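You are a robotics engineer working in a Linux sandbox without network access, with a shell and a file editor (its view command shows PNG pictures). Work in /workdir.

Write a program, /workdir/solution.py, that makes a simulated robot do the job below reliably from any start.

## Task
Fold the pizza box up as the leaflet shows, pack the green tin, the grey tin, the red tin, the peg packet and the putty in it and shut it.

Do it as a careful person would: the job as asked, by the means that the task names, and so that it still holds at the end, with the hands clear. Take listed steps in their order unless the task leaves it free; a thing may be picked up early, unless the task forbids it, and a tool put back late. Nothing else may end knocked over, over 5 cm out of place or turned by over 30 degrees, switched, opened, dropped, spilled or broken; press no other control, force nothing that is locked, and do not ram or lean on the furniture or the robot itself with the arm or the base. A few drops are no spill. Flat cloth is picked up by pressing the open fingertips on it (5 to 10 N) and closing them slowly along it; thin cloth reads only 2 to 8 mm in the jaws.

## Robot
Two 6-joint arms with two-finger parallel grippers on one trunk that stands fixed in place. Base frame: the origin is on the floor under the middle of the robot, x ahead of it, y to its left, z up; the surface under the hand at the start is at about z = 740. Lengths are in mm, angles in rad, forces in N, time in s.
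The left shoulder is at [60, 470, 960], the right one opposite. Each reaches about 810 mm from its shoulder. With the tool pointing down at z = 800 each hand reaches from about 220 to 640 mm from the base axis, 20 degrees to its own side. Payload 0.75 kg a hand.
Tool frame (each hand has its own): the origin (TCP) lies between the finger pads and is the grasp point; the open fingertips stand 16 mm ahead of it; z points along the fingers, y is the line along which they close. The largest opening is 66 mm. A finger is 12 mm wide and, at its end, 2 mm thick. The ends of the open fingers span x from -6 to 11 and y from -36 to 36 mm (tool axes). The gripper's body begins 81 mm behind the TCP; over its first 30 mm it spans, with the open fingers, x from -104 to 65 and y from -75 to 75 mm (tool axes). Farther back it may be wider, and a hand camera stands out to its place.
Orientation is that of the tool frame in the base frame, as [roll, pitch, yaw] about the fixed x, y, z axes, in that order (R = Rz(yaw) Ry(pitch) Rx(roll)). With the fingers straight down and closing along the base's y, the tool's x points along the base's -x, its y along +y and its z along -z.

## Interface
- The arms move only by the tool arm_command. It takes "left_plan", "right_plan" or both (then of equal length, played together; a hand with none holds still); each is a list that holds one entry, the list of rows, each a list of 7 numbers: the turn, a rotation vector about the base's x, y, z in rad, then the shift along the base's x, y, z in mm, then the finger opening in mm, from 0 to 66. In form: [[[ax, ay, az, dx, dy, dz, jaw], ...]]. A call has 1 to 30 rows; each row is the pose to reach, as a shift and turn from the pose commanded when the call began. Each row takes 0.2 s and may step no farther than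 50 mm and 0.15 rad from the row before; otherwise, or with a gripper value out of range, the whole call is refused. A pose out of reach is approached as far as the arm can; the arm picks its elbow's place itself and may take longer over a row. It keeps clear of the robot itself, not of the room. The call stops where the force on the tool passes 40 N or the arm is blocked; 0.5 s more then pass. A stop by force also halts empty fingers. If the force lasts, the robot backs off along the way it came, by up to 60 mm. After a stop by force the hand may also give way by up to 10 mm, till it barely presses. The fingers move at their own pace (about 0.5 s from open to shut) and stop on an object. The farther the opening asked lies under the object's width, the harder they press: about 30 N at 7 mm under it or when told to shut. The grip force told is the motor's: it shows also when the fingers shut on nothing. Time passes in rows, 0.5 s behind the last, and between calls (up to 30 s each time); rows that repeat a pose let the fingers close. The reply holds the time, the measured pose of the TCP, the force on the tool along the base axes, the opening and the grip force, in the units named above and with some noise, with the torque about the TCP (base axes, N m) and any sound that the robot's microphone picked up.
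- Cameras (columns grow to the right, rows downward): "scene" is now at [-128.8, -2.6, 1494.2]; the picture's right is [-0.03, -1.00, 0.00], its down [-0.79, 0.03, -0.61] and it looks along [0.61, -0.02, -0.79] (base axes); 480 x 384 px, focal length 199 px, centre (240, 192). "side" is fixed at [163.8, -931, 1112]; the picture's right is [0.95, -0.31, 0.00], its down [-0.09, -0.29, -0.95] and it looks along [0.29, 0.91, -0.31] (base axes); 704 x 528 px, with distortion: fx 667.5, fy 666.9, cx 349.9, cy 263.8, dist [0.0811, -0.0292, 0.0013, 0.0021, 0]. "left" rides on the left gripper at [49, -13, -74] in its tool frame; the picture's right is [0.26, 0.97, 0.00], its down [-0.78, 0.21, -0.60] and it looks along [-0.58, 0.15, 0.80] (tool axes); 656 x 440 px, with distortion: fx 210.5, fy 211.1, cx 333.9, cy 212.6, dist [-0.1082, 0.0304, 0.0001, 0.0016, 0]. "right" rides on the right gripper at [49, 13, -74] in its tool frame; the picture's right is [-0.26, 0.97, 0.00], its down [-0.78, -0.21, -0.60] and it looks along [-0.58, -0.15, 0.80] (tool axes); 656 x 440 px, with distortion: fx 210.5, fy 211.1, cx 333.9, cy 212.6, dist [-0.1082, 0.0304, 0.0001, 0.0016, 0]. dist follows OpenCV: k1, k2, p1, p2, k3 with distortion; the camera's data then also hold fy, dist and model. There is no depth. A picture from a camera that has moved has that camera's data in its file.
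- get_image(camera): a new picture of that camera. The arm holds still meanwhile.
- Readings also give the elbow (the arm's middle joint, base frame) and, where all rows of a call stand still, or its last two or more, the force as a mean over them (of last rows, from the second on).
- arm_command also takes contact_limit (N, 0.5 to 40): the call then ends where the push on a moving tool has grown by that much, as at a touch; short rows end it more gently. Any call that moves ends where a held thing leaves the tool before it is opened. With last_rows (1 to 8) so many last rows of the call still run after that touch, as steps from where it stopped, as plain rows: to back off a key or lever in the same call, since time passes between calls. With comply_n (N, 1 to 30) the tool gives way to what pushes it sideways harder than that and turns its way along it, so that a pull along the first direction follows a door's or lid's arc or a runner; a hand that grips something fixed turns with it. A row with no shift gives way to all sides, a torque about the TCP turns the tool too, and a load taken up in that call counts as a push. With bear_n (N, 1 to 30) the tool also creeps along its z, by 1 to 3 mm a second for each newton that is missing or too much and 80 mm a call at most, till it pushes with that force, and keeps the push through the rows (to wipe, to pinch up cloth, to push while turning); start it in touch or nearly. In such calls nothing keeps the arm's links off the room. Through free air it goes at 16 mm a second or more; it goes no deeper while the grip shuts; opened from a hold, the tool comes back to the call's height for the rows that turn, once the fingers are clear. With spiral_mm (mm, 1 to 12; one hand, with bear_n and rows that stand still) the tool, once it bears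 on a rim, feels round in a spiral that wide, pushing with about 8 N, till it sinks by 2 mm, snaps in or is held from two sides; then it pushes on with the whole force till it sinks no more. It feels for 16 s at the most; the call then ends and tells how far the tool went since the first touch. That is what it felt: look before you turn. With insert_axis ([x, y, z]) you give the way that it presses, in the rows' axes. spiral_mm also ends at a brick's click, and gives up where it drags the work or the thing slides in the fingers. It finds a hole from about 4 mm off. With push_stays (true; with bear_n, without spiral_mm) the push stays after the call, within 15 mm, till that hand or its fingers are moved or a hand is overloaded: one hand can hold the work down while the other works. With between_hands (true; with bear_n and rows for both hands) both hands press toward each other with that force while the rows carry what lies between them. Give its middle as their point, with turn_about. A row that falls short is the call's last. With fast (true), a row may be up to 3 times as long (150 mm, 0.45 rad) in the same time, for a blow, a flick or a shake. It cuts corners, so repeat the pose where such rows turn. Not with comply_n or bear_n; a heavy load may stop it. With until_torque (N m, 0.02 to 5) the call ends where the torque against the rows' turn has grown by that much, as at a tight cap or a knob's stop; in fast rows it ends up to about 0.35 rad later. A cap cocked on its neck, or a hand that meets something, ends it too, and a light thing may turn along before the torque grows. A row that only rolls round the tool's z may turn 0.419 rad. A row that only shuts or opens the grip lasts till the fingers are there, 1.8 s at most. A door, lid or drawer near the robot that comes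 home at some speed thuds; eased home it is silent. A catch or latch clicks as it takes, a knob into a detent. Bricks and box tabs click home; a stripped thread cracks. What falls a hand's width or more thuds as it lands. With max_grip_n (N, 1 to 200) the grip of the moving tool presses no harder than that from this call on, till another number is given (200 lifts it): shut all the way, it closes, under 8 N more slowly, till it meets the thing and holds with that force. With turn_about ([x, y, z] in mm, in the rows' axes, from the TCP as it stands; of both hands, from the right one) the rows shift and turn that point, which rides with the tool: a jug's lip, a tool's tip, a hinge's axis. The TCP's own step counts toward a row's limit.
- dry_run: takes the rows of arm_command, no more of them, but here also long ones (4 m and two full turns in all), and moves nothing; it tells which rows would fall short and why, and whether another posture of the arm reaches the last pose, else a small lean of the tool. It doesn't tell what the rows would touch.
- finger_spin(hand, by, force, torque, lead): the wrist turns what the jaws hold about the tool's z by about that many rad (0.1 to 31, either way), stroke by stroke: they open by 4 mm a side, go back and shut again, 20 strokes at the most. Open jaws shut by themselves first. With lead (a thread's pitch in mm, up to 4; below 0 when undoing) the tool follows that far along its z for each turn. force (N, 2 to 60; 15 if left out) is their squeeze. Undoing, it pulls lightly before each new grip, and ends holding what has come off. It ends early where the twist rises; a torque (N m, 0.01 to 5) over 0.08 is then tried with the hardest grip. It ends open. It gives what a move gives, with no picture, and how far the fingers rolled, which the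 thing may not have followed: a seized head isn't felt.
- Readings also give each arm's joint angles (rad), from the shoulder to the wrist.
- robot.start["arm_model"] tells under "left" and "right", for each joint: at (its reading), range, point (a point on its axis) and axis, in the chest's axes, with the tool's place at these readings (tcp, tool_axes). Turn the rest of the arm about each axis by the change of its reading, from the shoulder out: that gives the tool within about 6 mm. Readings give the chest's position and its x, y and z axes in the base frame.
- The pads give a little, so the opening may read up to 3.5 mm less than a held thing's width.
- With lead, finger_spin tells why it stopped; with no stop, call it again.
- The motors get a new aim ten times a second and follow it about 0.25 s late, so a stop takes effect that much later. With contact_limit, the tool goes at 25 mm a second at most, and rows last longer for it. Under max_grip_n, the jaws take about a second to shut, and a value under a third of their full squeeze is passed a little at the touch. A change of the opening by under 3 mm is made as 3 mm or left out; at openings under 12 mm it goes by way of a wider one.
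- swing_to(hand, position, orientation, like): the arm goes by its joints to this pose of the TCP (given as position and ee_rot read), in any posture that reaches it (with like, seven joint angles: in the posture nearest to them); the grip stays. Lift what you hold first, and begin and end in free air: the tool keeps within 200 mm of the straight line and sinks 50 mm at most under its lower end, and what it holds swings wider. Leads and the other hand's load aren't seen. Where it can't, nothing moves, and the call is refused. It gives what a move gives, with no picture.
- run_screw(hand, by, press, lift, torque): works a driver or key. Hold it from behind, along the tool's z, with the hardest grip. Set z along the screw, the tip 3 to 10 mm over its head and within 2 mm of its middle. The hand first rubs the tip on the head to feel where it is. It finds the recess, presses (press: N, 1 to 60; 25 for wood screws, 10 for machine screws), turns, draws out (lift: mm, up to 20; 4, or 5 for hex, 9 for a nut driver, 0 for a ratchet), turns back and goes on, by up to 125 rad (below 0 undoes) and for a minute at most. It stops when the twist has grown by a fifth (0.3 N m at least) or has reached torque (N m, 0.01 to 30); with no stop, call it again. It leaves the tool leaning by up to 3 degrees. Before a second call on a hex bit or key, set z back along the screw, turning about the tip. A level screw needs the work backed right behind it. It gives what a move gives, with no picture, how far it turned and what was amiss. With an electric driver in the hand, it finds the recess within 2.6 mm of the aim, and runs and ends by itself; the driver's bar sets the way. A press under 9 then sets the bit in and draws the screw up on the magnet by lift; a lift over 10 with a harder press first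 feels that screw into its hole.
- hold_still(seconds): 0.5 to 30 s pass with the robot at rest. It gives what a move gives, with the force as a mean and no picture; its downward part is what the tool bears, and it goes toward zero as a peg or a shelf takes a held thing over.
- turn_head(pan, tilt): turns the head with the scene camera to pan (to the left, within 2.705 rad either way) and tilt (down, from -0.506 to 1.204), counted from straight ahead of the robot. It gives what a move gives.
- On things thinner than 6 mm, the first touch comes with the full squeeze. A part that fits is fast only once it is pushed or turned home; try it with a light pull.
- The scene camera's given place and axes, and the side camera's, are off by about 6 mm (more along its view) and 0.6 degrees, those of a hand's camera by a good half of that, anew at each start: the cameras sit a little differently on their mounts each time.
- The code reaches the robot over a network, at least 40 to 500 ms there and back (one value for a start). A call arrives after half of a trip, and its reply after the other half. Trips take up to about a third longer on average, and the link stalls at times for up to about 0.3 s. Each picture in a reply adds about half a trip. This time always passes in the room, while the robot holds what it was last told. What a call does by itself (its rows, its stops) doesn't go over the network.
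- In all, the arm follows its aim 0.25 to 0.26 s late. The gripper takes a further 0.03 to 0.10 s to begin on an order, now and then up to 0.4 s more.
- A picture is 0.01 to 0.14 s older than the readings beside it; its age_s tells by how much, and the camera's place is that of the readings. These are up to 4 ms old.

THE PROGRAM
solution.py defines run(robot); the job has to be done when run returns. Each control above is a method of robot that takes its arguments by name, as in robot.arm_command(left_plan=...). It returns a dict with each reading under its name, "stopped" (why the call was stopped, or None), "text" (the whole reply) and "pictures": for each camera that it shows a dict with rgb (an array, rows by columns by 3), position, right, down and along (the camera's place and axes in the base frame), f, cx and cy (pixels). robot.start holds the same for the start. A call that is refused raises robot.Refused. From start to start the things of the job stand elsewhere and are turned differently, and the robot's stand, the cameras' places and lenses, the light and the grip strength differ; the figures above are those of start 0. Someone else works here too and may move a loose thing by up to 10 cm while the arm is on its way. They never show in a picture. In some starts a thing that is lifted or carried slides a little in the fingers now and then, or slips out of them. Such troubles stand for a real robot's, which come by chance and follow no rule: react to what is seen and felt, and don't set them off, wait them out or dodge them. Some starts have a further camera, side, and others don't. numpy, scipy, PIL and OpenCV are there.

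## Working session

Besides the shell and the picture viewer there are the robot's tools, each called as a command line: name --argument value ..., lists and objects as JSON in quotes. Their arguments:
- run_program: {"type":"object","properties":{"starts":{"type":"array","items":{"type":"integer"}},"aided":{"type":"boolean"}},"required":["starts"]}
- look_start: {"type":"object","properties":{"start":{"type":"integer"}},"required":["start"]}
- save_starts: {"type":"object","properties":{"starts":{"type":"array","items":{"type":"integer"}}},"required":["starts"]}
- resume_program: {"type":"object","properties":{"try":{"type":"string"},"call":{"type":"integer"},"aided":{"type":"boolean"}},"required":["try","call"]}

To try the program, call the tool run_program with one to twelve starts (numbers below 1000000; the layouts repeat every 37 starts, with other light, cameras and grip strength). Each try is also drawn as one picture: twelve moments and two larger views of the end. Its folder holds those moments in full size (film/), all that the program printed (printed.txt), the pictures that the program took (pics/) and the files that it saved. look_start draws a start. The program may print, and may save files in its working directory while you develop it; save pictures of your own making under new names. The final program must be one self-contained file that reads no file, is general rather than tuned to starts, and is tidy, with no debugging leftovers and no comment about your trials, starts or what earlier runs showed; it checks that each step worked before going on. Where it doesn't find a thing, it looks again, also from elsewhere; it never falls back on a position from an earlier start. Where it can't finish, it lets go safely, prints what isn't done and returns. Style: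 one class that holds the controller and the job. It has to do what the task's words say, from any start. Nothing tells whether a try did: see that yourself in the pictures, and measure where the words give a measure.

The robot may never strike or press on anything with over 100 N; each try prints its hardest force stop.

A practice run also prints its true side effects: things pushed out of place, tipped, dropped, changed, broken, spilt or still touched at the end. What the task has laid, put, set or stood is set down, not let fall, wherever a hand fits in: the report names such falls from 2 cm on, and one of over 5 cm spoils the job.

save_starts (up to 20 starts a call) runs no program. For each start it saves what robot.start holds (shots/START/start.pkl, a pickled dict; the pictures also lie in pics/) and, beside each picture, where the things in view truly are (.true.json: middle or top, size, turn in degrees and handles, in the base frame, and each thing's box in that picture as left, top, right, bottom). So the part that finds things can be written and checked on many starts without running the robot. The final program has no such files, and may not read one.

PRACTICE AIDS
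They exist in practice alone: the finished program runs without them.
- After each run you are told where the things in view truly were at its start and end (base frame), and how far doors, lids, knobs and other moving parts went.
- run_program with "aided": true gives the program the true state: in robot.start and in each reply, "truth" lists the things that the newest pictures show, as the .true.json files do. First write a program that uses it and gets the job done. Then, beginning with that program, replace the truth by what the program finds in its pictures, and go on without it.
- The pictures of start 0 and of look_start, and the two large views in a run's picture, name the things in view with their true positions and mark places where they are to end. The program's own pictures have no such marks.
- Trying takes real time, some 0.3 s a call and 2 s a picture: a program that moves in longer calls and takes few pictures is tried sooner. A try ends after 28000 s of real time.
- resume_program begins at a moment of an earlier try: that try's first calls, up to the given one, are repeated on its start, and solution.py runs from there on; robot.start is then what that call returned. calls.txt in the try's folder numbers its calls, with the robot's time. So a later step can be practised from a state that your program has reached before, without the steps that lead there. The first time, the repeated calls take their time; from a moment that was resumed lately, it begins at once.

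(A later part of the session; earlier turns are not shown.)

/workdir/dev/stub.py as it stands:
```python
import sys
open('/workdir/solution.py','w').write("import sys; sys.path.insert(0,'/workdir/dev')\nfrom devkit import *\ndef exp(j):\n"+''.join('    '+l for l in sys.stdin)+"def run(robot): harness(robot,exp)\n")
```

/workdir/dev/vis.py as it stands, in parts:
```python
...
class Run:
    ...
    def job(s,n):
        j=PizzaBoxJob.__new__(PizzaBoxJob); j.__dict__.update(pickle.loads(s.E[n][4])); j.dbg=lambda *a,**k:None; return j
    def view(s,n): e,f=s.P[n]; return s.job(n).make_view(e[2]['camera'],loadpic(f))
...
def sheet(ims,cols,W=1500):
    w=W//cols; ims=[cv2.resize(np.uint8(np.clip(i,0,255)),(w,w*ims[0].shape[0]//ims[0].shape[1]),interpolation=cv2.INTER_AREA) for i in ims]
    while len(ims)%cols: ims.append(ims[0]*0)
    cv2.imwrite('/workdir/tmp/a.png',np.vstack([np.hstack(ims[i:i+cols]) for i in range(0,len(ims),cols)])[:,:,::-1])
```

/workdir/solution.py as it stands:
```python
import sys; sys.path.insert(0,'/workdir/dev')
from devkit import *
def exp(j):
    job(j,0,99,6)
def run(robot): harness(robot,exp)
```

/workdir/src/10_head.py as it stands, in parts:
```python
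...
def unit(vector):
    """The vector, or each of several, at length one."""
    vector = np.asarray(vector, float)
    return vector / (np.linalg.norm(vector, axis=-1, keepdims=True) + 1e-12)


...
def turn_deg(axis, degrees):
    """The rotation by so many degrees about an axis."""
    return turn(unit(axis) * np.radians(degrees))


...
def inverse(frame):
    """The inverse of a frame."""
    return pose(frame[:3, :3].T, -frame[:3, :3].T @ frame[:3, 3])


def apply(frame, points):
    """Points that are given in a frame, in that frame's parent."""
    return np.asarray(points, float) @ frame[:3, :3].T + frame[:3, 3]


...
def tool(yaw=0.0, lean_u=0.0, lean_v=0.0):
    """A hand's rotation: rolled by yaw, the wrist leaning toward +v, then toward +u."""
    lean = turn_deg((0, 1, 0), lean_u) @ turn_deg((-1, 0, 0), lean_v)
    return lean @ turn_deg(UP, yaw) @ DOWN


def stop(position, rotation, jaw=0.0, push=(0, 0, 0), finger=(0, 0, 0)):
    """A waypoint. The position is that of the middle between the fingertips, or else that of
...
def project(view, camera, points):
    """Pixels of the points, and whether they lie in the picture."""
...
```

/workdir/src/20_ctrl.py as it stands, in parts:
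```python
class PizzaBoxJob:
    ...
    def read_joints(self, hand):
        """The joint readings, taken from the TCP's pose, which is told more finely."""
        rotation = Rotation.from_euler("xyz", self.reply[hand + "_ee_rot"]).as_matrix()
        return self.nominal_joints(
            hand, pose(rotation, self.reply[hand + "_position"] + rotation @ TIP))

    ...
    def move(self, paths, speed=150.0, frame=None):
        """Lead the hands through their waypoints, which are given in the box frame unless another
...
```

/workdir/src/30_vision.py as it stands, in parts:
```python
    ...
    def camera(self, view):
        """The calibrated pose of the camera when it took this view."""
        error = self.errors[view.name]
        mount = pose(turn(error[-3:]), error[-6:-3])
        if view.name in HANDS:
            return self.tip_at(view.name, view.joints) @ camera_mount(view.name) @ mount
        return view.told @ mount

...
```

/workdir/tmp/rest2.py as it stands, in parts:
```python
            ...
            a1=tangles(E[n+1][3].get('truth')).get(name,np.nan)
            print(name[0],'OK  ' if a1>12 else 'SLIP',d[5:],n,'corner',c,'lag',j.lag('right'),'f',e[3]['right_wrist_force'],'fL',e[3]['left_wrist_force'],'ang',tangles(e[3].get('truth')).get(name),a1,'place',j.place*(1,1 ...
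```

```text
truly, at the start (base frame, mm): pizza box middle [328.0, 127.0, 741.0], turned 165.0 degrees; green tin middle [499.0, 35.0, 752.0], turned 11.0 degrees; pizza box inside top [327.0, 126.0, 743.0], turned 165.0 degrees; grey tin middle [699.0, 255.0, 752.0], turned -141.0 degrees; red tin middle [552.0, 81.0, 752.0], turned -176.0 degrees; peg packet middle [603.0, 234.0, 749.0], turned 98.0 degrees; putty middle [473.0, -82.0, 750.0], turned 82.0 degrees; pizza box left back ear middle [410.0, -22.0, 741.0], turned to 0.0 degrees (shut 90.0, open 0.0); pizza box left lid wing middle [368.0, -137.0, 741.0], turned to 0.0 degrees (shut 90.0, open 0.0); pizza box back wall middle [296.0, 8.0, 741.0], turned to -0.0 degrees (shut 90.0, open 0.0); pizza box lid middle [265.0, -106.0, 741.0], turned to 0.0 degrees (shut 90.0, open 0.0); pizza box front wall middle [360.0, 246.0, 741.0], turned to -0.0 degrees (shut 90.0, open 0.0); pizza box wall top middle [368.0, 275.0, 741.0], turned to -0.0 degrees (shut 90.0, open 0.0); pizza box inner wall middle [376.0, 303.0, 741.0], turned to -0.0 degrees (shut 90.0, open 0.0); pizza box left side middle [442.0, 96.0, 741.0], turned to 0.0 degrees (shut 90.0, open 0.0); pizza box right lid wing middle [160.0, -81.0, 741.0], turned to 0.0 degrees (shut 90.0, open 0.0)
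truly, at the end (base frame, mm): pizza box middle [394.0, -8.0, 741.0], turned 178.0 degrees; green tin middle [571.0, -323.0, 752.0], turned -49.0 degrees; pizza box inside top [394.0, -10.0, 743.0], turned 178.0 degrees; grey tin middle [699.0, 255.0, 752.0], turned -141.0 degrees; red tin middle [572.0, 159.0, 752.0], turned -116.0 degrees; peg packet middle [603.0, 234.0, 749.0], turned 98.0 degrees; putty middle [571.0, -231.0, 750.0], turned 76.0 degrees; pizza box lid flap middle [385.0, -304.0, 882.0], turned to 70.1 degrees (shut 90.0, open 0.0); pizza box left back ear middle [453.0, -104.0, 768.0], turned to 88.9 degrees (shut 90.0, open 0.0); pizza box right back ear middle [328.0, -100.0, 768.0], turned to 88.4 degrees (shut 90.0, open 0.0); pizza box back wall middle [390.0, -129.0, 753.0], turned to 25.3 degrees (shut 90.0, open 0.0); pizza box left side middle [485.0, -11.0, 768.0], turned to 89.5 degrees (shut 90.0, open 0.0); pizza box right side middle [302.0, -6.0, 768.0], turned to 89.5 degrees (shut 90.0, open 0.0); pizza box wall top middle [396.0, 85.0, 795.0], turned to 88.0 degrees (shut 90.0, open 0.0); pizza box inner wall middle [396.0, 81.0, 769.0], turned to 91.3 degrees (shut 90.0, open 0.0); pizza box front wall middle [397.0, 88.0, 768.0], turned to 89.5 degrees (shut 90.0, open 0.0)
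truly, parts that move: pizza box left back ear turns from 90 (shut) to 0 (open) degrees: 0 at the start, -26.8 to 150.4 on the way, 88.9 at the end; pizza box left lid wing turns from 90 (shut) to 0 (open) degrees: 0 at the start, 0 to 152.6 on the way, 89.7 at the end; pizza box back wall turns from 90 (shut) to 0 (open) degrees: -0 at the start, -0.8 to 71.2 on the way, 25.3 at the end; pizza box lid turns from 90 (shut) to 0 (open) degrees: 0 at the start, -3.6 to 21.2 on the way, 6.4 at the end; pizza box front wall turns from 90 (shut) to 0 (open) degrees: -0 at the start, -0 to 90.5 on the way, 89.5 at the end; pizza box wall top turns from 90 (shut) to 0 (open) degrees: -0 at the start, -0 to 96.8 on the way, 88 at the end; pizza box inner wall turns from 90 (shut) to 0 (open) degrees: -0 at the start, -0 to 110.9 on the way, 91.3 at the end; pizza box left side turns from 90 (shut) to 0 (open) degrees: 0 at the start, 0 to 145.9 on the way, 89.5 at the end

start 86: the program ran to its end; ended at 928 s after 390 calls; force stops 0; side effects: none; picture: runs/072_start86/film.png
truly, at the start (base frame, mm): pizza box middle [299.0, -45.0, 741.0], turned 148.0 degrees; green tin middle [675.0, 162.0, 752.0], turned 135.0 degrees; pizza box inside top [298.0, -47.0, 743.0], turned 148.0 degrees; grey tin middle [534.0, 82.0, 752.0], turned 89.0 degrees; red tin middle [569.0, 171.0, 752.0], turned 141.0 degrees; peg packet middle [525.0, -112.0, 749.0], turned -51.0 degrees; putty middle [499.0, -227.0, 750.0], turned -77.0 degrees; pizza box left back ear middle [335.0, -211.0, 741.0], turned to 0.0 degrees (shut 90.0, open 0.0); pizza box left side middle [399.0, -107.0, 741.0], turned to -0.0 degrees (shut 90.0, open 0.0); pizza box back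 wall middle [234.0, -150.0, 741.0], turned to -0.0 degrees (shut 90.0, open 0.0); pizza box left lid wing middle [262.0, -310.0, 741.0], turned to 0.0 degrees (shut 90.0, open 0.0); pizza box right front ear middle [263.0, 121.0, 741.0], turned to -0.0 degrees (shut 90.0, open 0.0); pizza box inner wall middle [395.0, 110.0, 741.0], turned to -0.0 degrees (shut 90.0, open 0.0); pizza box wall top middle [380.0, 85.0, 741.0], turned to -0.0 degrees (shut 90.0, open 0.0); pizza box front wall middle [364.0, 60.0, 741.0], turned to -0.0 degrees (shut 90.0, open 0.0); pizza box left front ear middle [464.0, -3.0, 741.0], turned to -0.0 degrees (shut 90.0, open 0.0)
truly, at the end (base frame, mm): pizza box middle [339.0, -10.0, 741.0], turned -180.0 degrees; green tin middle [395.0, 19.0, 755.0], turned 168.0 degrees; pizza box inside top [339.0, -11.0, 743.0], turned -180.0 degrees; grey tin middle [340.0, 35.0, 755.0], turned 175.0 degrees; red tin middle [287.0, 9.0, 755.0], turned -39.0 degrees; peg packet middle [375.0, -52.0, 752.0], turned -90.0 degrees; putty middle [305.0, -53.0, 753.0], turned 91.0 degrees; pizza box wall top middle [339.0, 84.0, 795.0], turned to 87.2 degrees (shut 90.0, open 0.0); pizza box left front ear middle [401.0, 84.0, 768.0], turned to 89.6 degrees (shut 90.0, open 0.0); pizza box front wall middle [339.0, 87.0, 768.0], turned to 89.5 degrees (shut 90.0, open 0.0); pizza box inner wall middle [339.0, 80.0, 769.0], turned to 92.0 degrees (shut 90.0, open 0.0); pizza box lid flap middle [339.0, 76.0, 769.0], turned to 86.3 degrees (shut 90.0, open 0.0); pizza box right front ear middle [277.0, 84.0, 768.0], turned to 89.6 degrees (shut 90.0, open 0.0); pizza box lid middle [339.0, -17.0, 793.0], turned to 93.5 degrees (shut 90.0, open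 0.0); pizza box left lid wing middle [426.0, -13.0, 772.0], turned to 89.7 degrees (shut 90.0, open 0.0); pizza box left side middle [431.0, -9.0, 768.0], turned to 89.6 degrees (shut 90.0, open 0.0)
truly, parts that move: pizza box left back ear turns from 90 (shut) to 0 (open) degrees: 0 at the start, -19.8 to 150 on the way, 89.5 at the end; pizza box left side turns from 90 (shut) to 0 (open) degrees: -0 at the start, -0 to 143.4 on the way, 89.6 at the end; pizza box back wall turns from 90 (shut) to 0 (open) degrees: -0 at the start, -0.5 to 90.5 on the way, 87.7 at the end; pizza box left lid wing turns from 90 (shut) to 0 (open) degrees: 0 at the start, 0 to 152.1 on the way, 89.7 at the end; pizza box right front ear turns from 90 (shut) to 0 (open) degrees: -0 at the start, -28.5 to 149.9 on the way, 89.6 at the end; pizza box inner wall turns from 90 (shut) to 0 (open) degrees: -0 at the start, -0 to 111.3 on the way, 92 at the end; pizza box wall top turns from 90 (shut) to 0 (open) degrees: -0 at the start, -0 to 96.6 on the way, 87.2 at the end; pizza box front wall turns from 90 (shut) to 0 (open) degrees: -0 at the start, -0 to 90.5 on the way, 89.5 at the end

start 87: the program ran to its end; ended at 989 s after 399 calls; force stops 0; side effects: none; picture: runs/072_start87/film.png
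truly, at the start (base frame, mm): pizza box middle [297.0, 11.0, 741.0], turned -175.0 degrees; green tin middle [621.0, 206.0, 752.0], turned 0.0 degrees; pizza box inside top [297.0, 9.0, 743.0], turned -175.0 degrees; grey tin middle [487.0, 29.0, 752.0], turned 130.0 degrees; red tin middle [533.0, -41.0, 752.0], turned -178.0 degrees; peg packet middle [551.0, -118.0, 749.0], turned 86.0 degrees; putty middle [557.0, -326.0, 750.0], turned -64.0 degrees; pizza box lid middle [317.0, -230.0, 741.0], turned to 0.0 degrees (shut 90.0, open 0.0); pizza box left lid wing middle [424.0, -225.0, 741.0], turned to 0.0 degrees (shut 90.0, open 0.0); pizza box back wall middle [307.0, -112.0, 741.0], turned to -0.0 degrees (shut 90.0, open 0.0); pizza box left back ear middle [425.0, -102.0, 741.0], turned to 0.0 degrees (shut 90.0, open 0.0); pizza box lid flap middle [326.0, -343.0, 741.0], turned to 0.0 degrees (shut 90.0, open 0.0); pizza box right lid wing middle [209.0, -242.0, 741.0], turned to 0.0 degrees (shut 90.0, open 0.0); pizza box front wall middle [287.0, 133.0, 741.0], turned to -0.0 degrees (shut 90.0, open 0.0); pizza box wall top middle [285.0, 163.0, 741.0], turned to -0.0 degrees (shut 90.0, open 0.0); pizza box inner wall middle [282.0, 192.0, 741.0], turned to -0.0 degrees (shut 90.0, open 0.0)
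truly, at the end (base frame, mm): pizza box middle [348.0, -8.0, 741.0], turned -179.0 degrees; green tin middle [348.0, 34.0, 755.0], turned 91.0 degrees; pizza box inside top [348.0, -10.0, 743.0], turned -179.0 degrees; grey tin middle [293.0, 10.0, 755.0], turned 71.0 degrees; red tin middle [404.0, 12.0, 755.0], turned 32.0 degrees; peg packet middle [381.0, -47.0, 752.0], turned 91.0 degrees; putty middle [312.0, -49.0, 753.0], turned 91.0 degrees; pizza box wall top middle [347.0, 85.0, 795.0], turned to 90.0 degrees (shut 90.0, open 0.0); pizza box left front ear middle [409.0, 86.0, 768.0], turned to 89.6 degrees (shut 90.0, open 0.0); pizza box front wall middle [347.0, 88.0, 768.0], turned to 89.5 degrees (shut 90.0, open 0.0); pizza box inner wall middle [347.0, 81.0, 768.0], turned to 89.2 degrees (shut 90.0, open 0.0); pizza box lid flap middle [347.0, 77.0, 770.0], turned to 86.6 degrees (shut 90.0, open 0.0); pizza box right front ear middle [285.0, 84.0, 768.0], turned to 89.6 degrees (shut 90.0, open 0.0); pizza box lid middle [348.0, -15.0, 793.0], turned to 93.2 degrees (shut 90.0, open 0.0); pizza box left lid wing middle [435.0, -11.0, 772.0], turned to 89.1 degrees (shut 90.0, open 0.0); pizza box left side middle [440.0, -7.0, 768.0], turned to 89.6 degrees (shut 90.0, open 0.0)
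truly, parts that move: pizza box lid turns from 90 (shut) to 0 (open) degrees: 0 at the start, -5.9 to 93.2 on the way, 93.2 at the end; pizza box left lid wing turns from 90 (shut) to 0 (open) degrees: 0 at the start, 0 to 151.7 on the way, 89.1 at the end; pizza box back wall turns from 90 (shut) to 0 (open) degrees: -0 at the start, -0.8 to 90.5 on the way, 87.7 at the end; pizza box left back ear turns from 90 (shut) to 0 (open) degrees: 0 at the start, -24.4 to 149.3 on the way, 89.5 at the end; pizza box lid flap turns from 90 (shut) to 0 (open) degrees: 0 at the start, -21.1 to 122.3 on the way, 86.6 at the end; pizza box right lid wing turns from 90 (shut) to 0 (open) degrees: 0 at the start, 0 to 151.9 on the way, 90.1 at the end; pizza box front wall turns from 90 (shut) to 0 (open) degrees: -0 at the start, -0 to 90.5 on the way, 89.5 at the end; pizza box wall top turns from 90 (shut) to 0 (open) degrees: -0 at the start, -0 to 97.3 on the way, 90 at the end

start 89: the program ran to its end; ended at 913 s after 367 calls; force stops 0; side effects: none; picture: runs/072_start89/film.png
truly, at the start (base frame, mm): pizza box middle [337.0, -9.0, 741.0], turned 168.0 degrees; green tin middle [527.0, 163.0, 752.0], turned 107.0 degrees; pizza box inside top [337.0, -11.0, 743.0], turned 168.0 degrees; grey tin middle [509.0, 220.0, 752.0], turned 3.0 degrees; red tin middle [484.0, 302.0, 752.0], turned 34.0 degrees; peg packet middle [575.0, -122.0, 749.0], turned -14.0 degrees; putty middle [514.0, -259.0, 750.0], turned 97.0 degrees; pizza box back wall middle [312.0, -130.0, 741.0], turned to -0.0 degrees (shut 90.0, open 0.0); pizza box left back ear middle [428.0, -153.0, 741.0], turned to 0.0 degrees (shut 90.0, open 0.0); pizza box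 left side middle [453.0, -33.0, 741.0], turned to 0.0 degrees (shut 90.0, open 0.0); pizza box right back ear middle [197.0, -105.0, 741.0], turned to 0.0 degrees (shut 90.0, open 0.0); pizza box right side middle [221.0, 15.0, 741.0], turned to 0.0 degrees (shut 90.0, open 0.0); pizza box lid middle [288.0, -245.0, 741.0], turned to 0.0 degrees (shut 90.0, open 0.0); pizza box inner wall middle [374.0, 170.0, 741.0], turned to -0.0 degrees (shut 90.0, open 0.0); pizza box wall top middle [368.0, 141.0, 741.0], turned to -0.0 degrees (shut 90.0, open 0.0); pizza box front wall middle [362.0, 112.0, 741.0], turned to -0.0 degrees (shut 90.0, open 0.0)
truly, at the end (base frame, mm): pizza box middle [348.0, -4.0, 741.0], turned -180.0 degrees; green tin middle [347.0, 36.0, 755.0], turned -135.0 degrees; pizza box inside top [348.0, -6.0, 743.0], turned -180.0 degrees; grey tin middle [291.0, 9.0, 755.0], turned -83.0 degrees; red tin middle [403.0, 15.0, 755.0], turned 34.0 degrees; peg packet middle [380.0, -44.0, 752.0], turned -59.0 degrees; putty middle [310.0, -44.0, 753.0], turned -151.0 degrees; pizza box wall top middle [347.0, 89.0, 795.0], turned to 87.6 degrees (shut 90.0, open 0.0); pizza box left front ear middle [410.0, 89.0, 768.0], turned to 89.6 degrees (shut 90.0, open 0.0); pizza box front wall middle [347.0, 92.0, 768.0], turned to 89.5 degrees (shut 90.0, open 0.0); pizza box lid flap middle [347.0, 81.0, 771.0], turned to 86.9 degrees (shut 90.0, open 0.0); pizza box inner wall middle [347.0, 85.0, 769.0], turned to 91.6 degrees (shut 90.0, open 0.0); pizza box lid middle [348.0, -12.0, 794.0], turned to 92.8 degrees (shut 90.0, open 0.0); pizza box left lid wing middle [435.0, -8.0, 773.0], turned to 89.1 degrees (shut 90.0, open 0.0); pizza box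 left side middle [440.0, -4.0, 768.0], turned to 89.6 degrees (shut 90.0, open 0.0); pizza box right lid wing middle [260.0, -9.0, 773.0], turned to 88.5 degrees (shut 90.0, open 0.0)
truly, parts that move: pizza box back wall turns from 90 (shut) to 0 (open) degrees: -0 at the start, -1.1 to 90.5 on the way, 87.6 at the end; pizza box left back ear turns from 90 (shut) to 0 (open) degrees: 0 at the start, -23.3 to 149.5 on the way, 89.5 at the end; pizza box left side turns from 90 (shut) to 0 (open) degrees: 0 at the start, 0 to 144.7 on the way, 89.6 at the end; pizza box right back ear turns from 90 (shut) to 0 (open) degrees: 0 at the start, -27.7 to 149.7 on the way, 89.5 at the end; pizza box right side turns from 90 (shut) to 0 (open) degrees: 0 at the start, 0 to 146.2 on the way, 89.5 at the end; pizza box lid turns from 90 (shut) to 0 (open) degrees: 0 at the start, -3.7 to 92.8 on the way, 92.8 at the end; pizza box inner wall turns from 90 (shut) to 0 (open) degrees: -0 at the start, -0 to 109.3 on the way, 91.6 at the end; pizza box wall top turns from 90 (shut) to 0 (open) degrees: -0 at the start, -0 to 95.3 on the way, 87.6 at the end

start 93: the program ran to its end; ended at 977 s after 382 calls; force stops 0; side effects: none; picture: runs/072_start93/film.png
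truly, at the start (base frame, mm): pizza box middle [336.0, 38.0, 741.0], turned -180.0 degrees; green tin middle [530.0, 88.0, 752.0], turned 1.0 degrees; pizza box inside top [336.0, 37.0, 743.0], turned -180.0 degrees; grey tin middle [610.0, 200.0, 752.0], turned -116.0 degrees; red tin middle [539.0, 17.0, 752.0], turned 1.0 degrees; peg packet middle [563.0, -155.0, 749.0], turned 161.0 degrees; putty middle [535.0, -39.0, 750.0], turned 172.0 degrees; pizza box back wall middle [336.0, -85.0, 741.0], turned to -0.0 degrees (shut 90.0, open 0.0); pizza box lid middle [337.0, -203.0, 741.0], turned to 0.0 degrees (shut 90.0, open 0.0); pizza box inner wall middle [335.0, 221.0, 741.0], turned to -0.0 degrees (shut 90.0, open 0.0); pizza box wall top middle [335.0, 191.0, 741.0], turned to -0.0 degrees (shut 90.0, open 0.0); pizza box front wall middle [335.0, 162.0, 741.0], turned to -0.0 degrees (shut 90.0, open 0.0); pizza box right back ear middle [218.0, -85.0, 741.0], turned to 0.0 degrees (shut 90.0, open 0.0); small gun middle [345.0, 346.0, 747.0], turned -90.0 degrees; pizza box left back ear middle [454.0, -84.0, 741.0], turned to 0.0 degrees (shut 90.0, open 0.0); pizza box right lid wing middle [229.0, -207.0, 741.0], turned to 0.0 degrees (shut 90.0, open 0.0)
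truly, at the end (base frame, mm): pizza box middle [344.0, -17.0, 741.0], turned 180.0 degrees; green tin middle [342.0, 24.0, 755.0], turned -60.0 degrees; pizza box inside top [344.0, -18.0, 743.0], turned 180.0 degrees; grey tin middle [397.0, 1.0, 755.0], turned -147.0 degrees; red tin middle [286.0, 2.0, 755.0], turned -149.0 degrees; peg packet middle [378.0, -60.0, 752.0], turned 90.0 degrees; putty middle [307.0, -60.0, 753.0], turned -89.0 degrees; pizza box wall top middle [344.0, 77.0, 795.0], turned to 90.1 degrees (shut 90.0, open 0.0); pizza box left front ear middle [406.0, 77.0, 768.0], turned to 89.6 degrees (shut 90.0, open 0.0); pizza box front wall middle [344.0, 80.0, 768.0], turned to 89.5 degrees (shut 90.0, open 0.0); pizza box lid flap middle [344.0, 69.0, 771.0], turned to 86.8 degrees (shut 90.0, open 0.0); pizza box inner wall middle [344.0, 73.0, 768.0], turned to 89.1 degrees (shut 90.0, open 0.0); pizza box right front ear middle [282.0, 77.0, 768.0], turned to 89.6 degrees (shut 90.0, open 0.0); pizza box lid middle [344.0, -24.0, 794.0], turned to 92.9 degrees (shut 90.0, open 0.0); pizza box left lid wing middle [431.0, -21.0, 773.0], turned to 89.6 degrees (shut 90.0, open 0.0); pizza box left side middle [435.0, -17.0, 768.0], turned to 89.7 degrees (shut 90.0, open 0.0)
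truly, parts that move: pizza box back wall turns from 90 (shut) to 0 (open) degrees: -0 at the start, -0.8 to 90.5 on the way, 87.6 at the end; pizza box lid turns from 90 (shut) to 0 (open) degrees: 0 at the start, -3.6 to 93 on the way, 92.9 at the end; pizza box inner wall turns from 90 (shut) to 0 (open) degrees: -0 at the start, -0 to 111 on the way, 89.1 at the end; pizza box wall top turns from 90 (shut) to 0 (open) degrees: -0 at the start, -0 to 97.2 on the way, 90.1 at the end; pizza box front wall turns from 90 (shut) to 0 (open) degrees: -0 at the start, -0 to 90.5 on the way, 89.5 at the end; pizza box right back ear turns from 90 (shut) to 0 (open) degrees: 0 at the start, -27.9 to 149.3 on the way, 89.5 at the end; pizza box left back ear turns from 90 (shut) to 0 (open) degrees: 0 at the start, -26.8 to 149.7 on the way, 89.5 at the end; pizza box right lid wing turns from 90 (shut) to 0 (open) degrees: 0 at the start, 0 to 150.9 on the way, 89.9 at the end
```

```bash
cd /workdir; ./s 072; echo; sed -n '/STEP 14/,$p' runs/072_start75/out.txt | cut -c1-170 | head -30; echo; sed -n '/STEP 10/,$p' runs/072_start85/out.txt | cut -c1-200 | head -70
```

```text
== /workdir/runs/072_start75
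Trouble with packing the green tin: no hand gets at the green tin
Trouble with packing the green tin: no hand gets at the green tin
Trouble with packing the green tin: no hand gets at the green tin
Trouble with packing the green tin: no hand gets at the green tin
Trouble with packing the green tin: no hand gets at the green tin
Trouble with packing the green tin: no hand gets at the green tin
FAILED 14 packing the green tin
real 1019
== /workdir/runs/072_start76
Trouble with the front wall: the inner wall isn't between the fingers
FINISHED
real 1198
== /workdir/runs/072_start77
FINISHED
real 1165
== /workdir/runs/072_start80
Trouble with the front wall: the inner wall isn't between the fingers
Trouble with the near wing: the near wing stands at only 88 degrees
FINISHED
real 1300
== /workdir/runs/072_start82
Trouble with the front wall: the inner wall isn't between the fingers
FINISHED
real 1290
== /workdir/runs/072_start84
FINISHED
real 1188
== /workdir/runs/072_start85
Trouble with the flap: the flap stands at only 3 degrees
Trouble with the flap: the flap isn't between the fingers
Trouble with the flap: the flap isn't between the fingers
Trouble with the flap: the flap isn't between the fingers
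Trouble with the flap: the flap isn't between the fingers
Trouble with the flap: the flap isn't between the fingers
FAILED 13 the flap
real 1129
== /workdir/runs/072_start86
Trouble with the near side: the fingertip slid off the near side
FINISHED
real 1188
== /workdir/runs/072_start87
  !! call 351 stopped: stopped in row 5 (right hand): the held thing left the tool; the commanded pose is now the measured one
Trouble with packing the putty: the putty slipped from the fingers
FINISHED
real 1276
== /workdir/runs/072_start89
FINISHED
real 1184
== /workdir/runs/072_start93
  !! call 359 stopped: stopped in row 8 (left hand): the held thing left the tool; the commanded pose is now the measured one
FINISHED
real 1277

== STEP 14 packing the green tin
[286] pinch front wall L [-0.9 93.6 13.5] e[-0.9  0.4 -0.5] g8 f[ 2 -2  6] | box=392 -13 741 y0 t0 flap=70 inner=92 lid=0.8
[288] dragged L [-3.2 93.3 13.3] e[ 1.7  0.4 -0.7] g30 f[-1  2  0] R [  45.3 -288.9  201.4] e[ 0.4 -0.6 -0.1] g66 f[3 2 0] | box=346 -16 741 y0 t0 inner=91 top=88
[292] fit 0.92 [347.5 -12.6   0.3] err [-0.1 -1.8  0.2] front=94(90) NFE=95(90) FFE=97(90) flap=82(70)
[292] plan green tin [676.5 150.    0. ] left lean 40 w 33.0 to [401.3  19.7   0.5] cost 87 |
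[294] glance [661.5 155.    0. ] 0.00 err [-58.7  29.    0. ] z 752 tilt 0 |
[297] spot green tin [736.5 120.    0. ] 1.30 err [ 1.3 -1.   0. ] z 752 tilt 0 | FBE=88
Trouble with packing the green tin: no hand gets at the green tin
[303] fit 0.91 [347.1 -12.7   0.3] err [-0.4 -1.8  0.2] front=94(90) NFE=95(90) FFE=97(90) flap=82(70)
Trouble with packing the green tin: no hand gets at the green tin
[309] fit 0.91 [347.1 -12.7   0.3] err [-0.4 -1.9  0.2] front=95(90) NFE=95(90) FFE=97(90) flap=81(70)
Trouble with packing the green tin: no hand gets at the green tin
[315] fit 0.92 [347.3 -12.7   0.3] err [-0.2 -1.9  0.2] front=94(90) NFE=95(90) FFE=97(90) flap=82(70)
Trouble with packing the green tin: no hand gets at the green tin
[321] fit 0.91 [347.2 -12.8   0.3] err [-0.3 -2.   0.2] front=94(90) NFE=95(90) FFE=97(90) flap=82(70)
Trouble with packing the green tin: no hand gets at the green tin
[327] fit 0.92 [347.4 -12.8   0.3] err [-0.2 -1.9  0.2] front=94(90) NFE=95(90) FFE=97(90) flap=82(70)
Trouble with packing the green tin: no hand gets at the green tin
FAILED 14 packing the green tin
[331] end |
real 1019

== STEP 10 the back wall
[233] tilted L [-1.1 95.3 13.6] e[-1.1  0.6 -0.6] g8 f[ 7 -8 -4] | FBE=89 NS=90 box=393 -9 751 y-2 t5 top=89
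[234] tilted L [-0.8 96.  14.1] e[-0.8  0.3 -0.3] g8 f[ 6 -6 -2] | box=393 -9 757 y-2 t9 inner=92 lid=-1.4
[235] tilted L [ 0.  97.  13.7] e[ 0.   0.3 -0.7] g8 f[ 6 -7 -4] | box=393 -7 764 y-2 t13
[236] round R [  -0.4 -342.7   62.1] e[-0.4 -0.2 -0.6] g66 f[ 4 -2 -4] |
[239] down L [ 0.9 94.3 14.2] e[0.9 1.1 0.2] g36 f[1 0 0] R [  -0.7 -342.5   62. ] e[-0.7  0.  -0.7] g14 f[ 2 -2 -5] | box=395 -7 749 y-1 t4 flap=0.9 inner=91 lid=3.8 top=88
[243] pinch flap R [  -0.2 -325.3  111.1] e[-0.2 -0.9 -1.4] g2 f[ 4 -2  0] | NBE=89 back=15 box=395 -7 741 y-1 t0 flap=0.6 lid=13
[244] up R [  -0.2 -292.7  162.3] e[-0.2 -2.  -2. ] g2 f[-1 -2 -4] | back=26 flap=-2.0 lid=17
[245] up R [  -0.1 -244.   208.6] e[-0.1 -2.1 -0.4] g2 f[-1 -2 -4] | back=41 flap=-2.4
[246] up R [  -0.3 -185.1  240.2] e[-0.3 -1.9  0.7] g2 f[-7 -5  0] | back=54 flap=-2.6 lid=19
[247] up R [  -0.6 -106.2  256.4] e[-0.6 -0.8  1.7] g2 f[-6 -7 -1] | back=71 flap=-3.7 lid=21
[255] fit 0.83 [398.  -11.5  -1.3] err [ 0.5 -1.4 -0.1] lid=7(6) front=95(90) NFE=96(90) FFE=97(90)
CHECKPOINT 10 call 256 t 631.5 real 827
== STEP 11 the far wing
[261] pinch far wing R [ 125.7 -267.9  102. ] e[ 1.8  1.3 -0.7] g2 f[-4  0  1] | back=26
[262] turned R [  52.9 -262.4  113.2] e[ 0.3 -0.6 -1.2] g2 f[-1  2  2] | FW=153 box=395 -8 741 y-1 t0 flap=-16 lid=4.3
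[271] fit 0.88 [398.4 -12.8  -1.6] err [ 1.  -1.6 -0.3] FW=92(90) front=94(90) NFE=96(90) FFE=97(90) flap=-7(-0)
CHECKPOINT 11 call 272 t 688.2 real 887
== STEP 12 the near wing
[276] pinch near wing R [-124.8 -268.9  102.4] e[ 0.1 -0.2 -1. ] g2 f[-2 -6  3] | back=25 flap=-0
[277] turned R [ -54.5 -262.4  114. ] e[-2.8 -1.3 -1.4] g3 f[-8 -2  1] | NW=151 back=26 flap=-21 lid=4.6
[286] fit 0.91 [398.2 -13.2  -1.4] err [ 0.7 -2.  -0.1] front=94(90) NW=93(90) NFE=96(90) FFE=97(90) flap=-15(-9)
CHECKPOINT 12 call 287 t 738.6 real 945
== STEP 13 the flap
[291] pinch flap R [   1.4 -314.3  133. ] e[ 1.4 -0.5 -0.2] g2 f[ 1 -1  3] | NBE=88 back=27 flap=-0.6 lid=6
[292] turned R [   1.5 -280.2  130.1] e[ 1.5  1.7 -1.7] g2 f[-1 -3  0] | FW=90 NW=90 back=24 flap=119 lid=8
[300] fit 0.74 [397.6 -13.7  -1.5] err [ 0.1 -2.6  0.7] FW=95(90) front=94(90) NW=96(90) NFE=96(90) FFE=97(90) flap=105(70)
[300] fit 0.74 [397.6 -13.7  -1.5] err [ 0.1 -2.6  0.7] FW=95(90) front=94(90) NW=96(90) NFE=96(90) FFE=97(90) flap=105(70)
[300] fit 0.89 [397.8 -13.7  -1.6] err [ 0.4 -2.6  0.6] FW=93(90) front=94(90) NW=93(90) NFE=96(90) FFE=97(90) flap=3(70)
Trouble with the flap: the flap stands at only 3 degrees
[306] fit 0.76 [397.6 -13.6  -1.4] err [ 0.1 -2.5  0.8] FW=96(90) front=94(90) NW=96(90) NFE=96(90) FFE=97(90) flap=107(70)
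[306] fit 0.87 [397.7 -13.6  -1.6] err [ 0.2 -2.5  0.7] FW=93(90) front=94(90) NW=93(90) NFE=96(90) FFE=97(90) flap=6(70)
[310] pinch flap R [  -0.5 -312.9  132.3] e[-0.5  0.6 -1.5] g0 f[0 0 2] | back=25 box=395 -8 741 y-2 t0 flap=70 lid=7
Trouble with the flap: the flap isn't between the fingers
[316] fit 0.76 [397.5 -13.6  -1.6] err [-0.  -2.5  0.7] FW=96(90) front=94(90) NW=96(90) NFE=96(90) FFE=97(90) flap=107(70)
[316] fit 0.76 [397.5 -13.6  -1.6] err [-0.  -2.5  0.7] FW=96(90) front=94(90) NW=96(90) NFE=96(90) FFE=97(90) flap=106(70)
[316] fit 0.88 [397.7 -13.7  -1.6] err [ 0.2 -2.5  0.6] FW=93(90) front=94(90) NW=93(90) NFE=96(90) FFE=97(90) flap=6(70)
[320] pinch flap R [  -0.5 -314.2  131.5] e[-0.5 -0.2 -1.5] g0 f[-1  0  2] |
Trouble with the flap: the flap isn't between the fingers
[326] fit 0.73 [397.2 -13.5  -1.6] err [-0.3 -2.3  0.7] FW=96(90) front=94(90) NW=96(90) NFE=96(90) FFE=97(90) flap=106(70)
[326] fit 0.87 [397.3 -13.5  -1.6] err [-0.2 -2.3  0.6] FW=93(90) front=94(90) NW=93(90) NFE=96(90) FFE=97(90) flap=6(70)
[330] pinch flap R [  -0.4 -314.4  132. ] e[-0.4 -0.3 -0.8] g0 f[ 0 -1  1] | box=394 -8 741 y-2 t0
Trouble with the flap: the flap isn't between the fingers
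[336] fit 0.74 [396.7 -13.3  -1.6] err [ 0.2 -2.1  0.7] FW=96(90) front=95(90) NW=96(90) NFE=96(90) FFE=97(90) flap=107(70)
[336] fit 0.88 [396.8 -13.3  -1.7] err [ 0.3 -2.2  0.6] FW=94(90) front=95(90) NW=93(90) NFE=96(90) FFE=97(90) flap=5(70)
[340] pinch flap R [   0.1 -313.8  130.5] e[ 0.1  0.7 -1.6] g0 f[ 2 -1  1] |
Trouble with the flap: the flap isn't between the fingers
[346] fit 0.92 [396.7 -13.1  -1.8] err [ 0.2 -1.9  0.5] FW=93(90) front=95(90) NW=94(90) NFE=96(90) FFE=97(90) flap=82(70)
[350] pinch flap R [  -0.5 -315.6  130.7] e[-0.5 -0.8 -0.9] g0 f[0 0 1] | lid=6
Trouble with the flap: the flap isn't between the fingers
FAILED 13 the flap
[354] end |
real 1129
```

```bash
cd /workdir && ./py - <<'E'
from vis import *
R=Run('072_start85'); ims=[]
for n in (299,300):
    v=R.view(n); j=R.job(301); im=v.colour.copy()
    for fl,c in ((70,(0,255,0)),(3,(255,0,0))):
        j.angles['flap']=fl; P=apply(j.box(),j.rim()[RIM.owners==list(PANELS).index('flap')]); px,seen=project(v,j.camera(v),P)
        for p in px[seen]: cv2.circle(im,tuple(int(a) for a in p),1,c,-1)
    ims.append(im); print(apply(inverse(j.box()),j.camera(v)[:3,3]))
sheet(ims,2,1312)
a=j.arms['left']; print(a.shoulder,a.upper,a.fore,a.hand,a.kink,a.limits)
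E
grep -h -A12 "STEP 13" runs/072_*/out.txt runs/064_*/out.txt | grep " fit " | grep -o "fit 0...\|flap=[-0-9]*([0-9]*)" | paste - - | tr '\n' ';'
```

```text
[-21.1 205.1 293.9]
[  -3.7 -350.7  291.4]
[ 60. 470. 960.] 305.8375549209089 300.008549878166 [  3.    0.  215.7] 0.19572568386635114 [[-3.1  3.1]
 [-1.8  1.2]
 [ 0.   3.1]
 [-3.1  3.1]
 [-1.8  2.2]
 [-3.1  3.1]]
fit 0.91	flap=82(70);fit 0.92	flap=82(70);fit 0.89	flap=86(69);fit 0.90	flap=85(69);fit 0.90	flap=83(69);fit 0.94	flap=83(69);fit 0.91	flap=84(70);fit 0.91	flap=84(70);fit 0.89	flap=84(69);fit 0.89	flap=83(69);fit 0.92	flap=78(70);fit 0.93	flap=77(70);fit 0.74	flap=105(70);fit 0.74	flap=105(70);fit 0.89	flap=3(70);fit 0.76	flap=107(70);fit 0.87	flap=6(70);fit 0.76	flap=107(70);fit 0.76	flap=106(70);fit 0.90	flap=82(69);fit 0.92	flap=82(69);fit 0.91	flap=85(70);fit 0.93	flap=85(70);fit 0.89	flap=83(70);fit 0.88	flap=83(70);fit 0.92	flap=81(70);fit 0.93	flap=80(70);fit 0.94	flap=81(70);fit 0.93	flap=81(69);fit 0.90	flap=73(70);fit 0.92	flap=74(70);fit 0.87	flap=86(70);fit 0.87	flap=85(70);fit 0.93	flap=83(69);fit 0.92	flap=82(69);fit 0.91	flap=85(70);fit 0.92	flap=85(70);fit 0.92	flap=82(70);fit 0.94	flap=81(70);fit 0.93	flap=83(70);fit 0.92	flap=82(70);fit 0.91	flap=87(69);fit 0.91	flap=86(69);fit 0.91	flap=86(69);fit 0.90	flap=85(69);
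```

View /workdir/tmp/a.png

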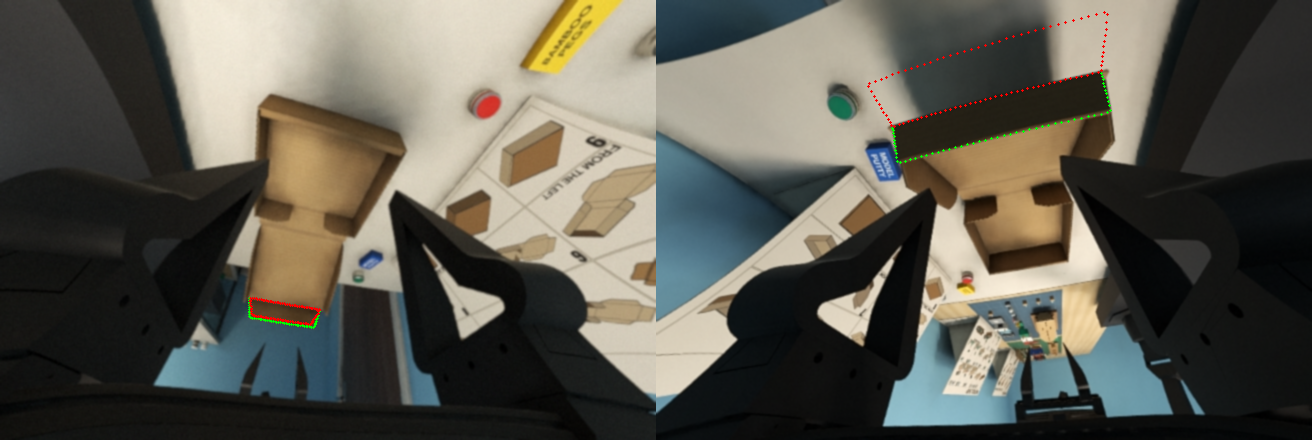

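```bash
cd /workdir && grep -E "CHECKPOINT 1[23]" runs/072_start75/out.txt runs/072_start85/out.txt; cat dev/at.py; python3 dev/at.py 072_start75 297; python3 dev/stub.py <<'E'
import devkit
devkit.LEAST_BEND=0.2
sh=j.arms['left'].shoulder; d=unit(np.array([736,120,0])-sh*(1,1,0))
R=turn_deg(np.cross(d,UP),50)@turn_deg(UP,np.degrees(np.arctan2(d[1],d[0])))@tool()
for r in (700,745,752,757,760,762,764,766,768,770):
    p=sh*(1,1,0)+r*d+(0,0,790)
    try: j.move({'left':[stop(p,R,OPEN)]*2},60,BASE)
    except Exception as e: print(e)
    print(r,j.arms['left'].joints.round(2).tolist(),j.read_joints('left').round(2).tolist(),j.lag('left'),j.reply['left_wrist_force'],j.reply['text'][:150].replace('\n',' '))
E
```

```text
runs/072_start75/out.txt:CHECKPOINT 12 call 270 t 665.7 real 893
runs/072_start75/out.txt:CHECKPOINT 13 call 284 t 705.1 real 941
runs/072_start85/out.txt:CHECKPOINT 12 call 287 t 738.6 real 945
"""at.py run call : make the state after that call (from the log) the resume checkpoint"""
import sys,glob,pickle
run=sorted(glob.glob(f'/workdir/runs/{sys.argv[1]}*'))[0]; L=pickle.load(open(run+'/log.pkl','rb'))
e=[e for e in L if e[0]==int(sys.argv[2])][0]; d=pickle.loads(e[4]); assert 'left_position' in e[3],e[1]
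d['reply']=e[3]; pickle.dump(d,open('/workdir/tmp/ck.pkl','wb')); open('/workdir/dev/resume.txt','w').write('/workdir/tmp/ck.pkl'); print('resume',run.split('/')[-1],e[0])Traceback (most recent call last):
  File "/workdir/dev/at.py", line 4, in <module>
    e=[e for e in L if e[0]==int(sys.argv[2])][0]; d=pickle.loads(e[4]); assert 'left_position' in e[3],e[1]
                                                                                ^^^^^^^^^^^^^^^^^^^^^^^
AssertionError: get_image
```

resume_program --try "072_start75" --call 297 --aided true

```text
start 75: the program ran to its end; ended at 750 s after 11 calls; force stops 0; side effects: pz leaflet is still touched; picture: runs/073_start75/film.png
truly, at the start (base frame, mm): pizza box middle [308.0, 9.0, 741.0], turned 180.0 degrees; green tin middle [674.0, 145.0, 752.0], turned -70.0 degrees; pizza box inside top [308.0, 7.0, 743.0], turned 180.0 degrees; grey tin middle [573.0, 90.0, 752.0], turned 92.0 degrees; red tin middle [562.0, -20.0, 752.0], turned -136.0 degrees; peg packet middle [550.0, -162.0, 749.0], turned 4.0 degrees; putty middle [532.0, -234.0, 750.0], turned -14.0 degrees; pizza box front wall middle [308.0, 132.0, 741.0], turned to -0.0 degrees (shut 90.0, open 0.0); pizza box back wall middle [308.0, -114.0, 741.0], turned to -0.0 degrees (shut 90.0, open 0.0); pizza box wall top middle [308.0, 162.0, 741.0], turned to -0.0 degrees (shut 90.0, open 0.0); pizza box right front ear middle [190.0, 132.0, 741.0], turned to -0.0 degrees (shut 90.0, open 0.0); pizza box lid middle [308.0, -232.0, 741.0], turned to 0.0 degrees (shut 90.0, open 0.0); pizza box inner wall middle [308.0, 192.0, 741.0], turned to -0.0 degrees (shut 90.0, open 0.0); pizza box right side middle [190.0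, 9.0, 741.0], turned to 0.0 degrees (shut 90.0, open 0.0); pizza box left back ear middle [426.0, -113.0, 741.0], turned to 0.0 degrees (shut 90.0, open 0.0); pizza box right back ear middle [190.0, -113.0, 741.0], turned to 0.0 degrees (shut 90.0, open 0.0)
truly, at the end (base frame, mm): pizza box middle [346.0, -16.0, 741.0], turned -180.0 degrees; green tin middle [734.0, 115.0, 752.0], turned -72.0 degrees; pizza box inside top [346.0, -18.0, 743.0], turned -180.0 degrees; grey tin middle [573.0, 90.0, 752.0], turned 92.0 degrees; red tin middle [522.0, 186.0, 752.0], turned -76.0 degrees; peg packet middle [571.0, -194.0, 749.0], turned -90.0 degrees; putty middle [571.0, -285.0, 750.0], turned -59.0 degrees; pizza box left lid wing middle [434.0, -233.0, 830.0], turned to 89.2 degrees (shut 90.0, open 0.0); pizza box lid flap middle [347.0, -317.0, 876.0], turned to 69.5 degrees (shut 90.0, open 0.0); pizza box lid middle [347.0, -240.0, 810.0], turned to 0.8 degrees (shut 90.0, open 0.0); pizza box left back ear middle [408.0, -110.0, 768.0], turned to 88.4 degrees (shut 90.0, open 0.0); pizza box leaflet middle [727.0, -134.0, 873.0], turned -89.0 degrees; pizza box right lid wing middle [260.0, -234.0, 830.0], turned to 89.9 degrees (shut 90.0, open 0.0); pizza box back wall middle [346.0, -136.0, 754.0], turned to 27.8 degrees (shut 90.0, open 0.0); anchor locker middle [507.0, 320.0, 747.0], turned -90.0 degrees; pizza box left side middle [437.0, -16.0, 768.0], turned to 89.6 degrees (shut 90.0, open 0.0)
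truly, parts that move: pizza box front wall turns from 90 (shut) to 0 (open) degrees: -0 at the start, -0 to 90.5 on the way, 89.5 at the end; pizza box back wall turns from 90 (shut) to 0 (open) degrees: -0 at the start, -0.8 to 74.7 on the way, 27.8 at the end; pizza box wall top turns from 90 (shut) to 0 (open) degrees: -0 at the start, -0 to 97.1 on the way, 88 at the end; pizza box right front ear turns from 90 (shut) to 0 (open) degrees: -0 at the start, -23.2 to 149.7 on the way, 89.6 at the end; pizza box lid turns from 90 (shut) to 0 (open) degrees: 0 at the start, -3.6 to 16.9 on the way, 0.8 at the end; pizza box inner wall turns from 90 (shut) to 0 (open) degrees: -0 at the start, -0 to 111.1 on the way, 91.2 at the end; pizza box right side turns from 90 (shut) to 0 (open) degrees: 0 at the start, 0 to 144.6 on the way, 89.5 at the end; pizza box left back ear turns from 90 (shut) to 0 (open) degrees: 0 at the start, -27.9 to 149.6 on the way, 88.4 at the end
```

```bash
cd /workdir && ./o | cut -c1-260
```

```text
== /workdir/runs/073_start75
700 [0.51, 1.23, 0.41, -0.44, 0.73, 1.73] [0.51, 1.23, 0.39, -0.44, 0.74, 1.72] [0.6 0.1 3.7] [-7.4, 4.4, 0.9] time: 738.8 left_position: [736.9, 157.4, 858.3] left_ee_rot: [-2.325, 0.328, -1.988] left_wrist_force: [-7.4, 4.4, 0.9] left_wrist_torque: [-0.03, -
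745 [0.5, 1.16, 0.74, -0.08, 0.43, -0.05] [0.5, 1.15, 0.74, -0.09, 0.43, -0.04] [-0.9  0.7 -0.5] [-2.7, 0.1, 2.1] time: 742.5 left_position: [701.2, 123.9, 795.0] left_ee_rot: [2.978, 0.808, 2.461] left_wrist_force: [-2.7, 0.1, 2.1] left_wrist_torque: [-0.02, 
752 [0.5, 1.21, 0.64, -0.08, 0.48, -0.05] [0.5, 1.2, 0.65, -0.06, 0.47, -0.07] [-0.3  2.  -0.1] [-13.8, 6.5, 3.6] time: 743.5 left_position: [708.3, 122.3, 795.2] left_ee_rot: [2.982, 0.808, 2.462] left_wrist_force: [-13.8, 6.5, 3.6] left_wrist_torque: [-0.06,
757 [0.5, 1.25, 0.55, -0.08, 0.52, -0.05] [0.5, 1.22, 0.61, -0.07, 0.49, -0.07] [-0.7  4.7  0.3] [-13.2, 6.9, 2.2] time: 744.5 left_position: [712.5, 122.7, 795.6] left_ee_rot: [2.972, 0.812, 2.457] left_wrist_force: [-13.2, 6.9, 2.2] left_wrist_torque: [-0.06
760 [0.5, 1.22, 0.61, -0.07, 0.49, -0.06] [0.5, 1.22, 0.6, -0.07, 0.49, -0.06] [-0.  -0.   0.4] [5.5, -1.9, -0.9] time: 746.1 left_position: [712.6, 122.7, 796.0] left_ee_rot: [2.974, 0.812, 2.461] left_wrist_force: [5.5, -1.9, -0.9] left_wrist_torque: [0.06, 
762 [0.5, 1.22, 0.59, -0.07, 0.5, -0.06] [0.5, 1.23, 0.58, -0.08, 0.5, -0.06] [ 0.9 -0.3  1.2] [3.2, -1.7, -1.5] time: 747.9 left_position: [715.6, 121.8, 801.1] left_ee_rot: [2.97, 0.822, 2.461] left_wrist_force: [3.2, -1.7, -1.5] left_wrist_torque: [0.03, 0.
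764 [0.5, 1.23, 0.58, -0.08, 0.5, -0.05] [0.5, 1.23, 0.57, -0.08, 0.51, -0.06] [-0.9 -0.1  0.3] [-7.8, 3.9, -0.8] time: 749.6 left_position: [715.3, 121.6, 802.0] left_ee_rot: [2.974, 0.819, 2.465] left_wrist_force: [-7.8, 3.9, -0.8] left_wrist_torque: [-0.03,
a pose is out of reach
766 [0.5, 1.23, 0.58, -0.08, 0.5, -0.05] [0.5, 1.23, 0.57, -0.08, 0.51, -0.06] [-0.9 -0.1  0.3] [-7.8, 3.9, -0.8] time: 749.6 left_position: [715.3, 121.6, 802.0] left_ee_rot: [2.974, 0.819, 2.465] left_wrist_force: [-7.8, 3.9, -0.8] left_wrist_torque: [-0.03,
a pose is out of reach
768 [0.5, 1.23, 0.58, -0.08, 0.5, -0.05] [0.5, 1.23, 0.57, -0.08, 0.51, -0.06] [-0.9 -0.1  0.3] [-7.8, 3.9, -0.8] time: 749.6 left_position: [715.3, 121.6, 802.0] left_ee_rot: [2.974, 0.819, 2.465] left_wrist_force: [-7.8, 3.9, -0.8] left_wrist_torque: [-0.03,
a pose is out of reach
770 [0.5, 1.23, 0.58, -0.08, 0.5, -0.05] [0.5, 1.23, 0.57, -0.08, 0.51, -0.06] [-0.9 -0.1  0.3] [-7.8, 3.9, -0.8] time: 749.6 left_position: [715.3, 121.6, 802.0] left_ee_rot: [2.974, 0.819, 2.465] left_wrist_force: [-7.8, 3.9, -0.8] left_wrist_torque: [-0.03,
real 14
```

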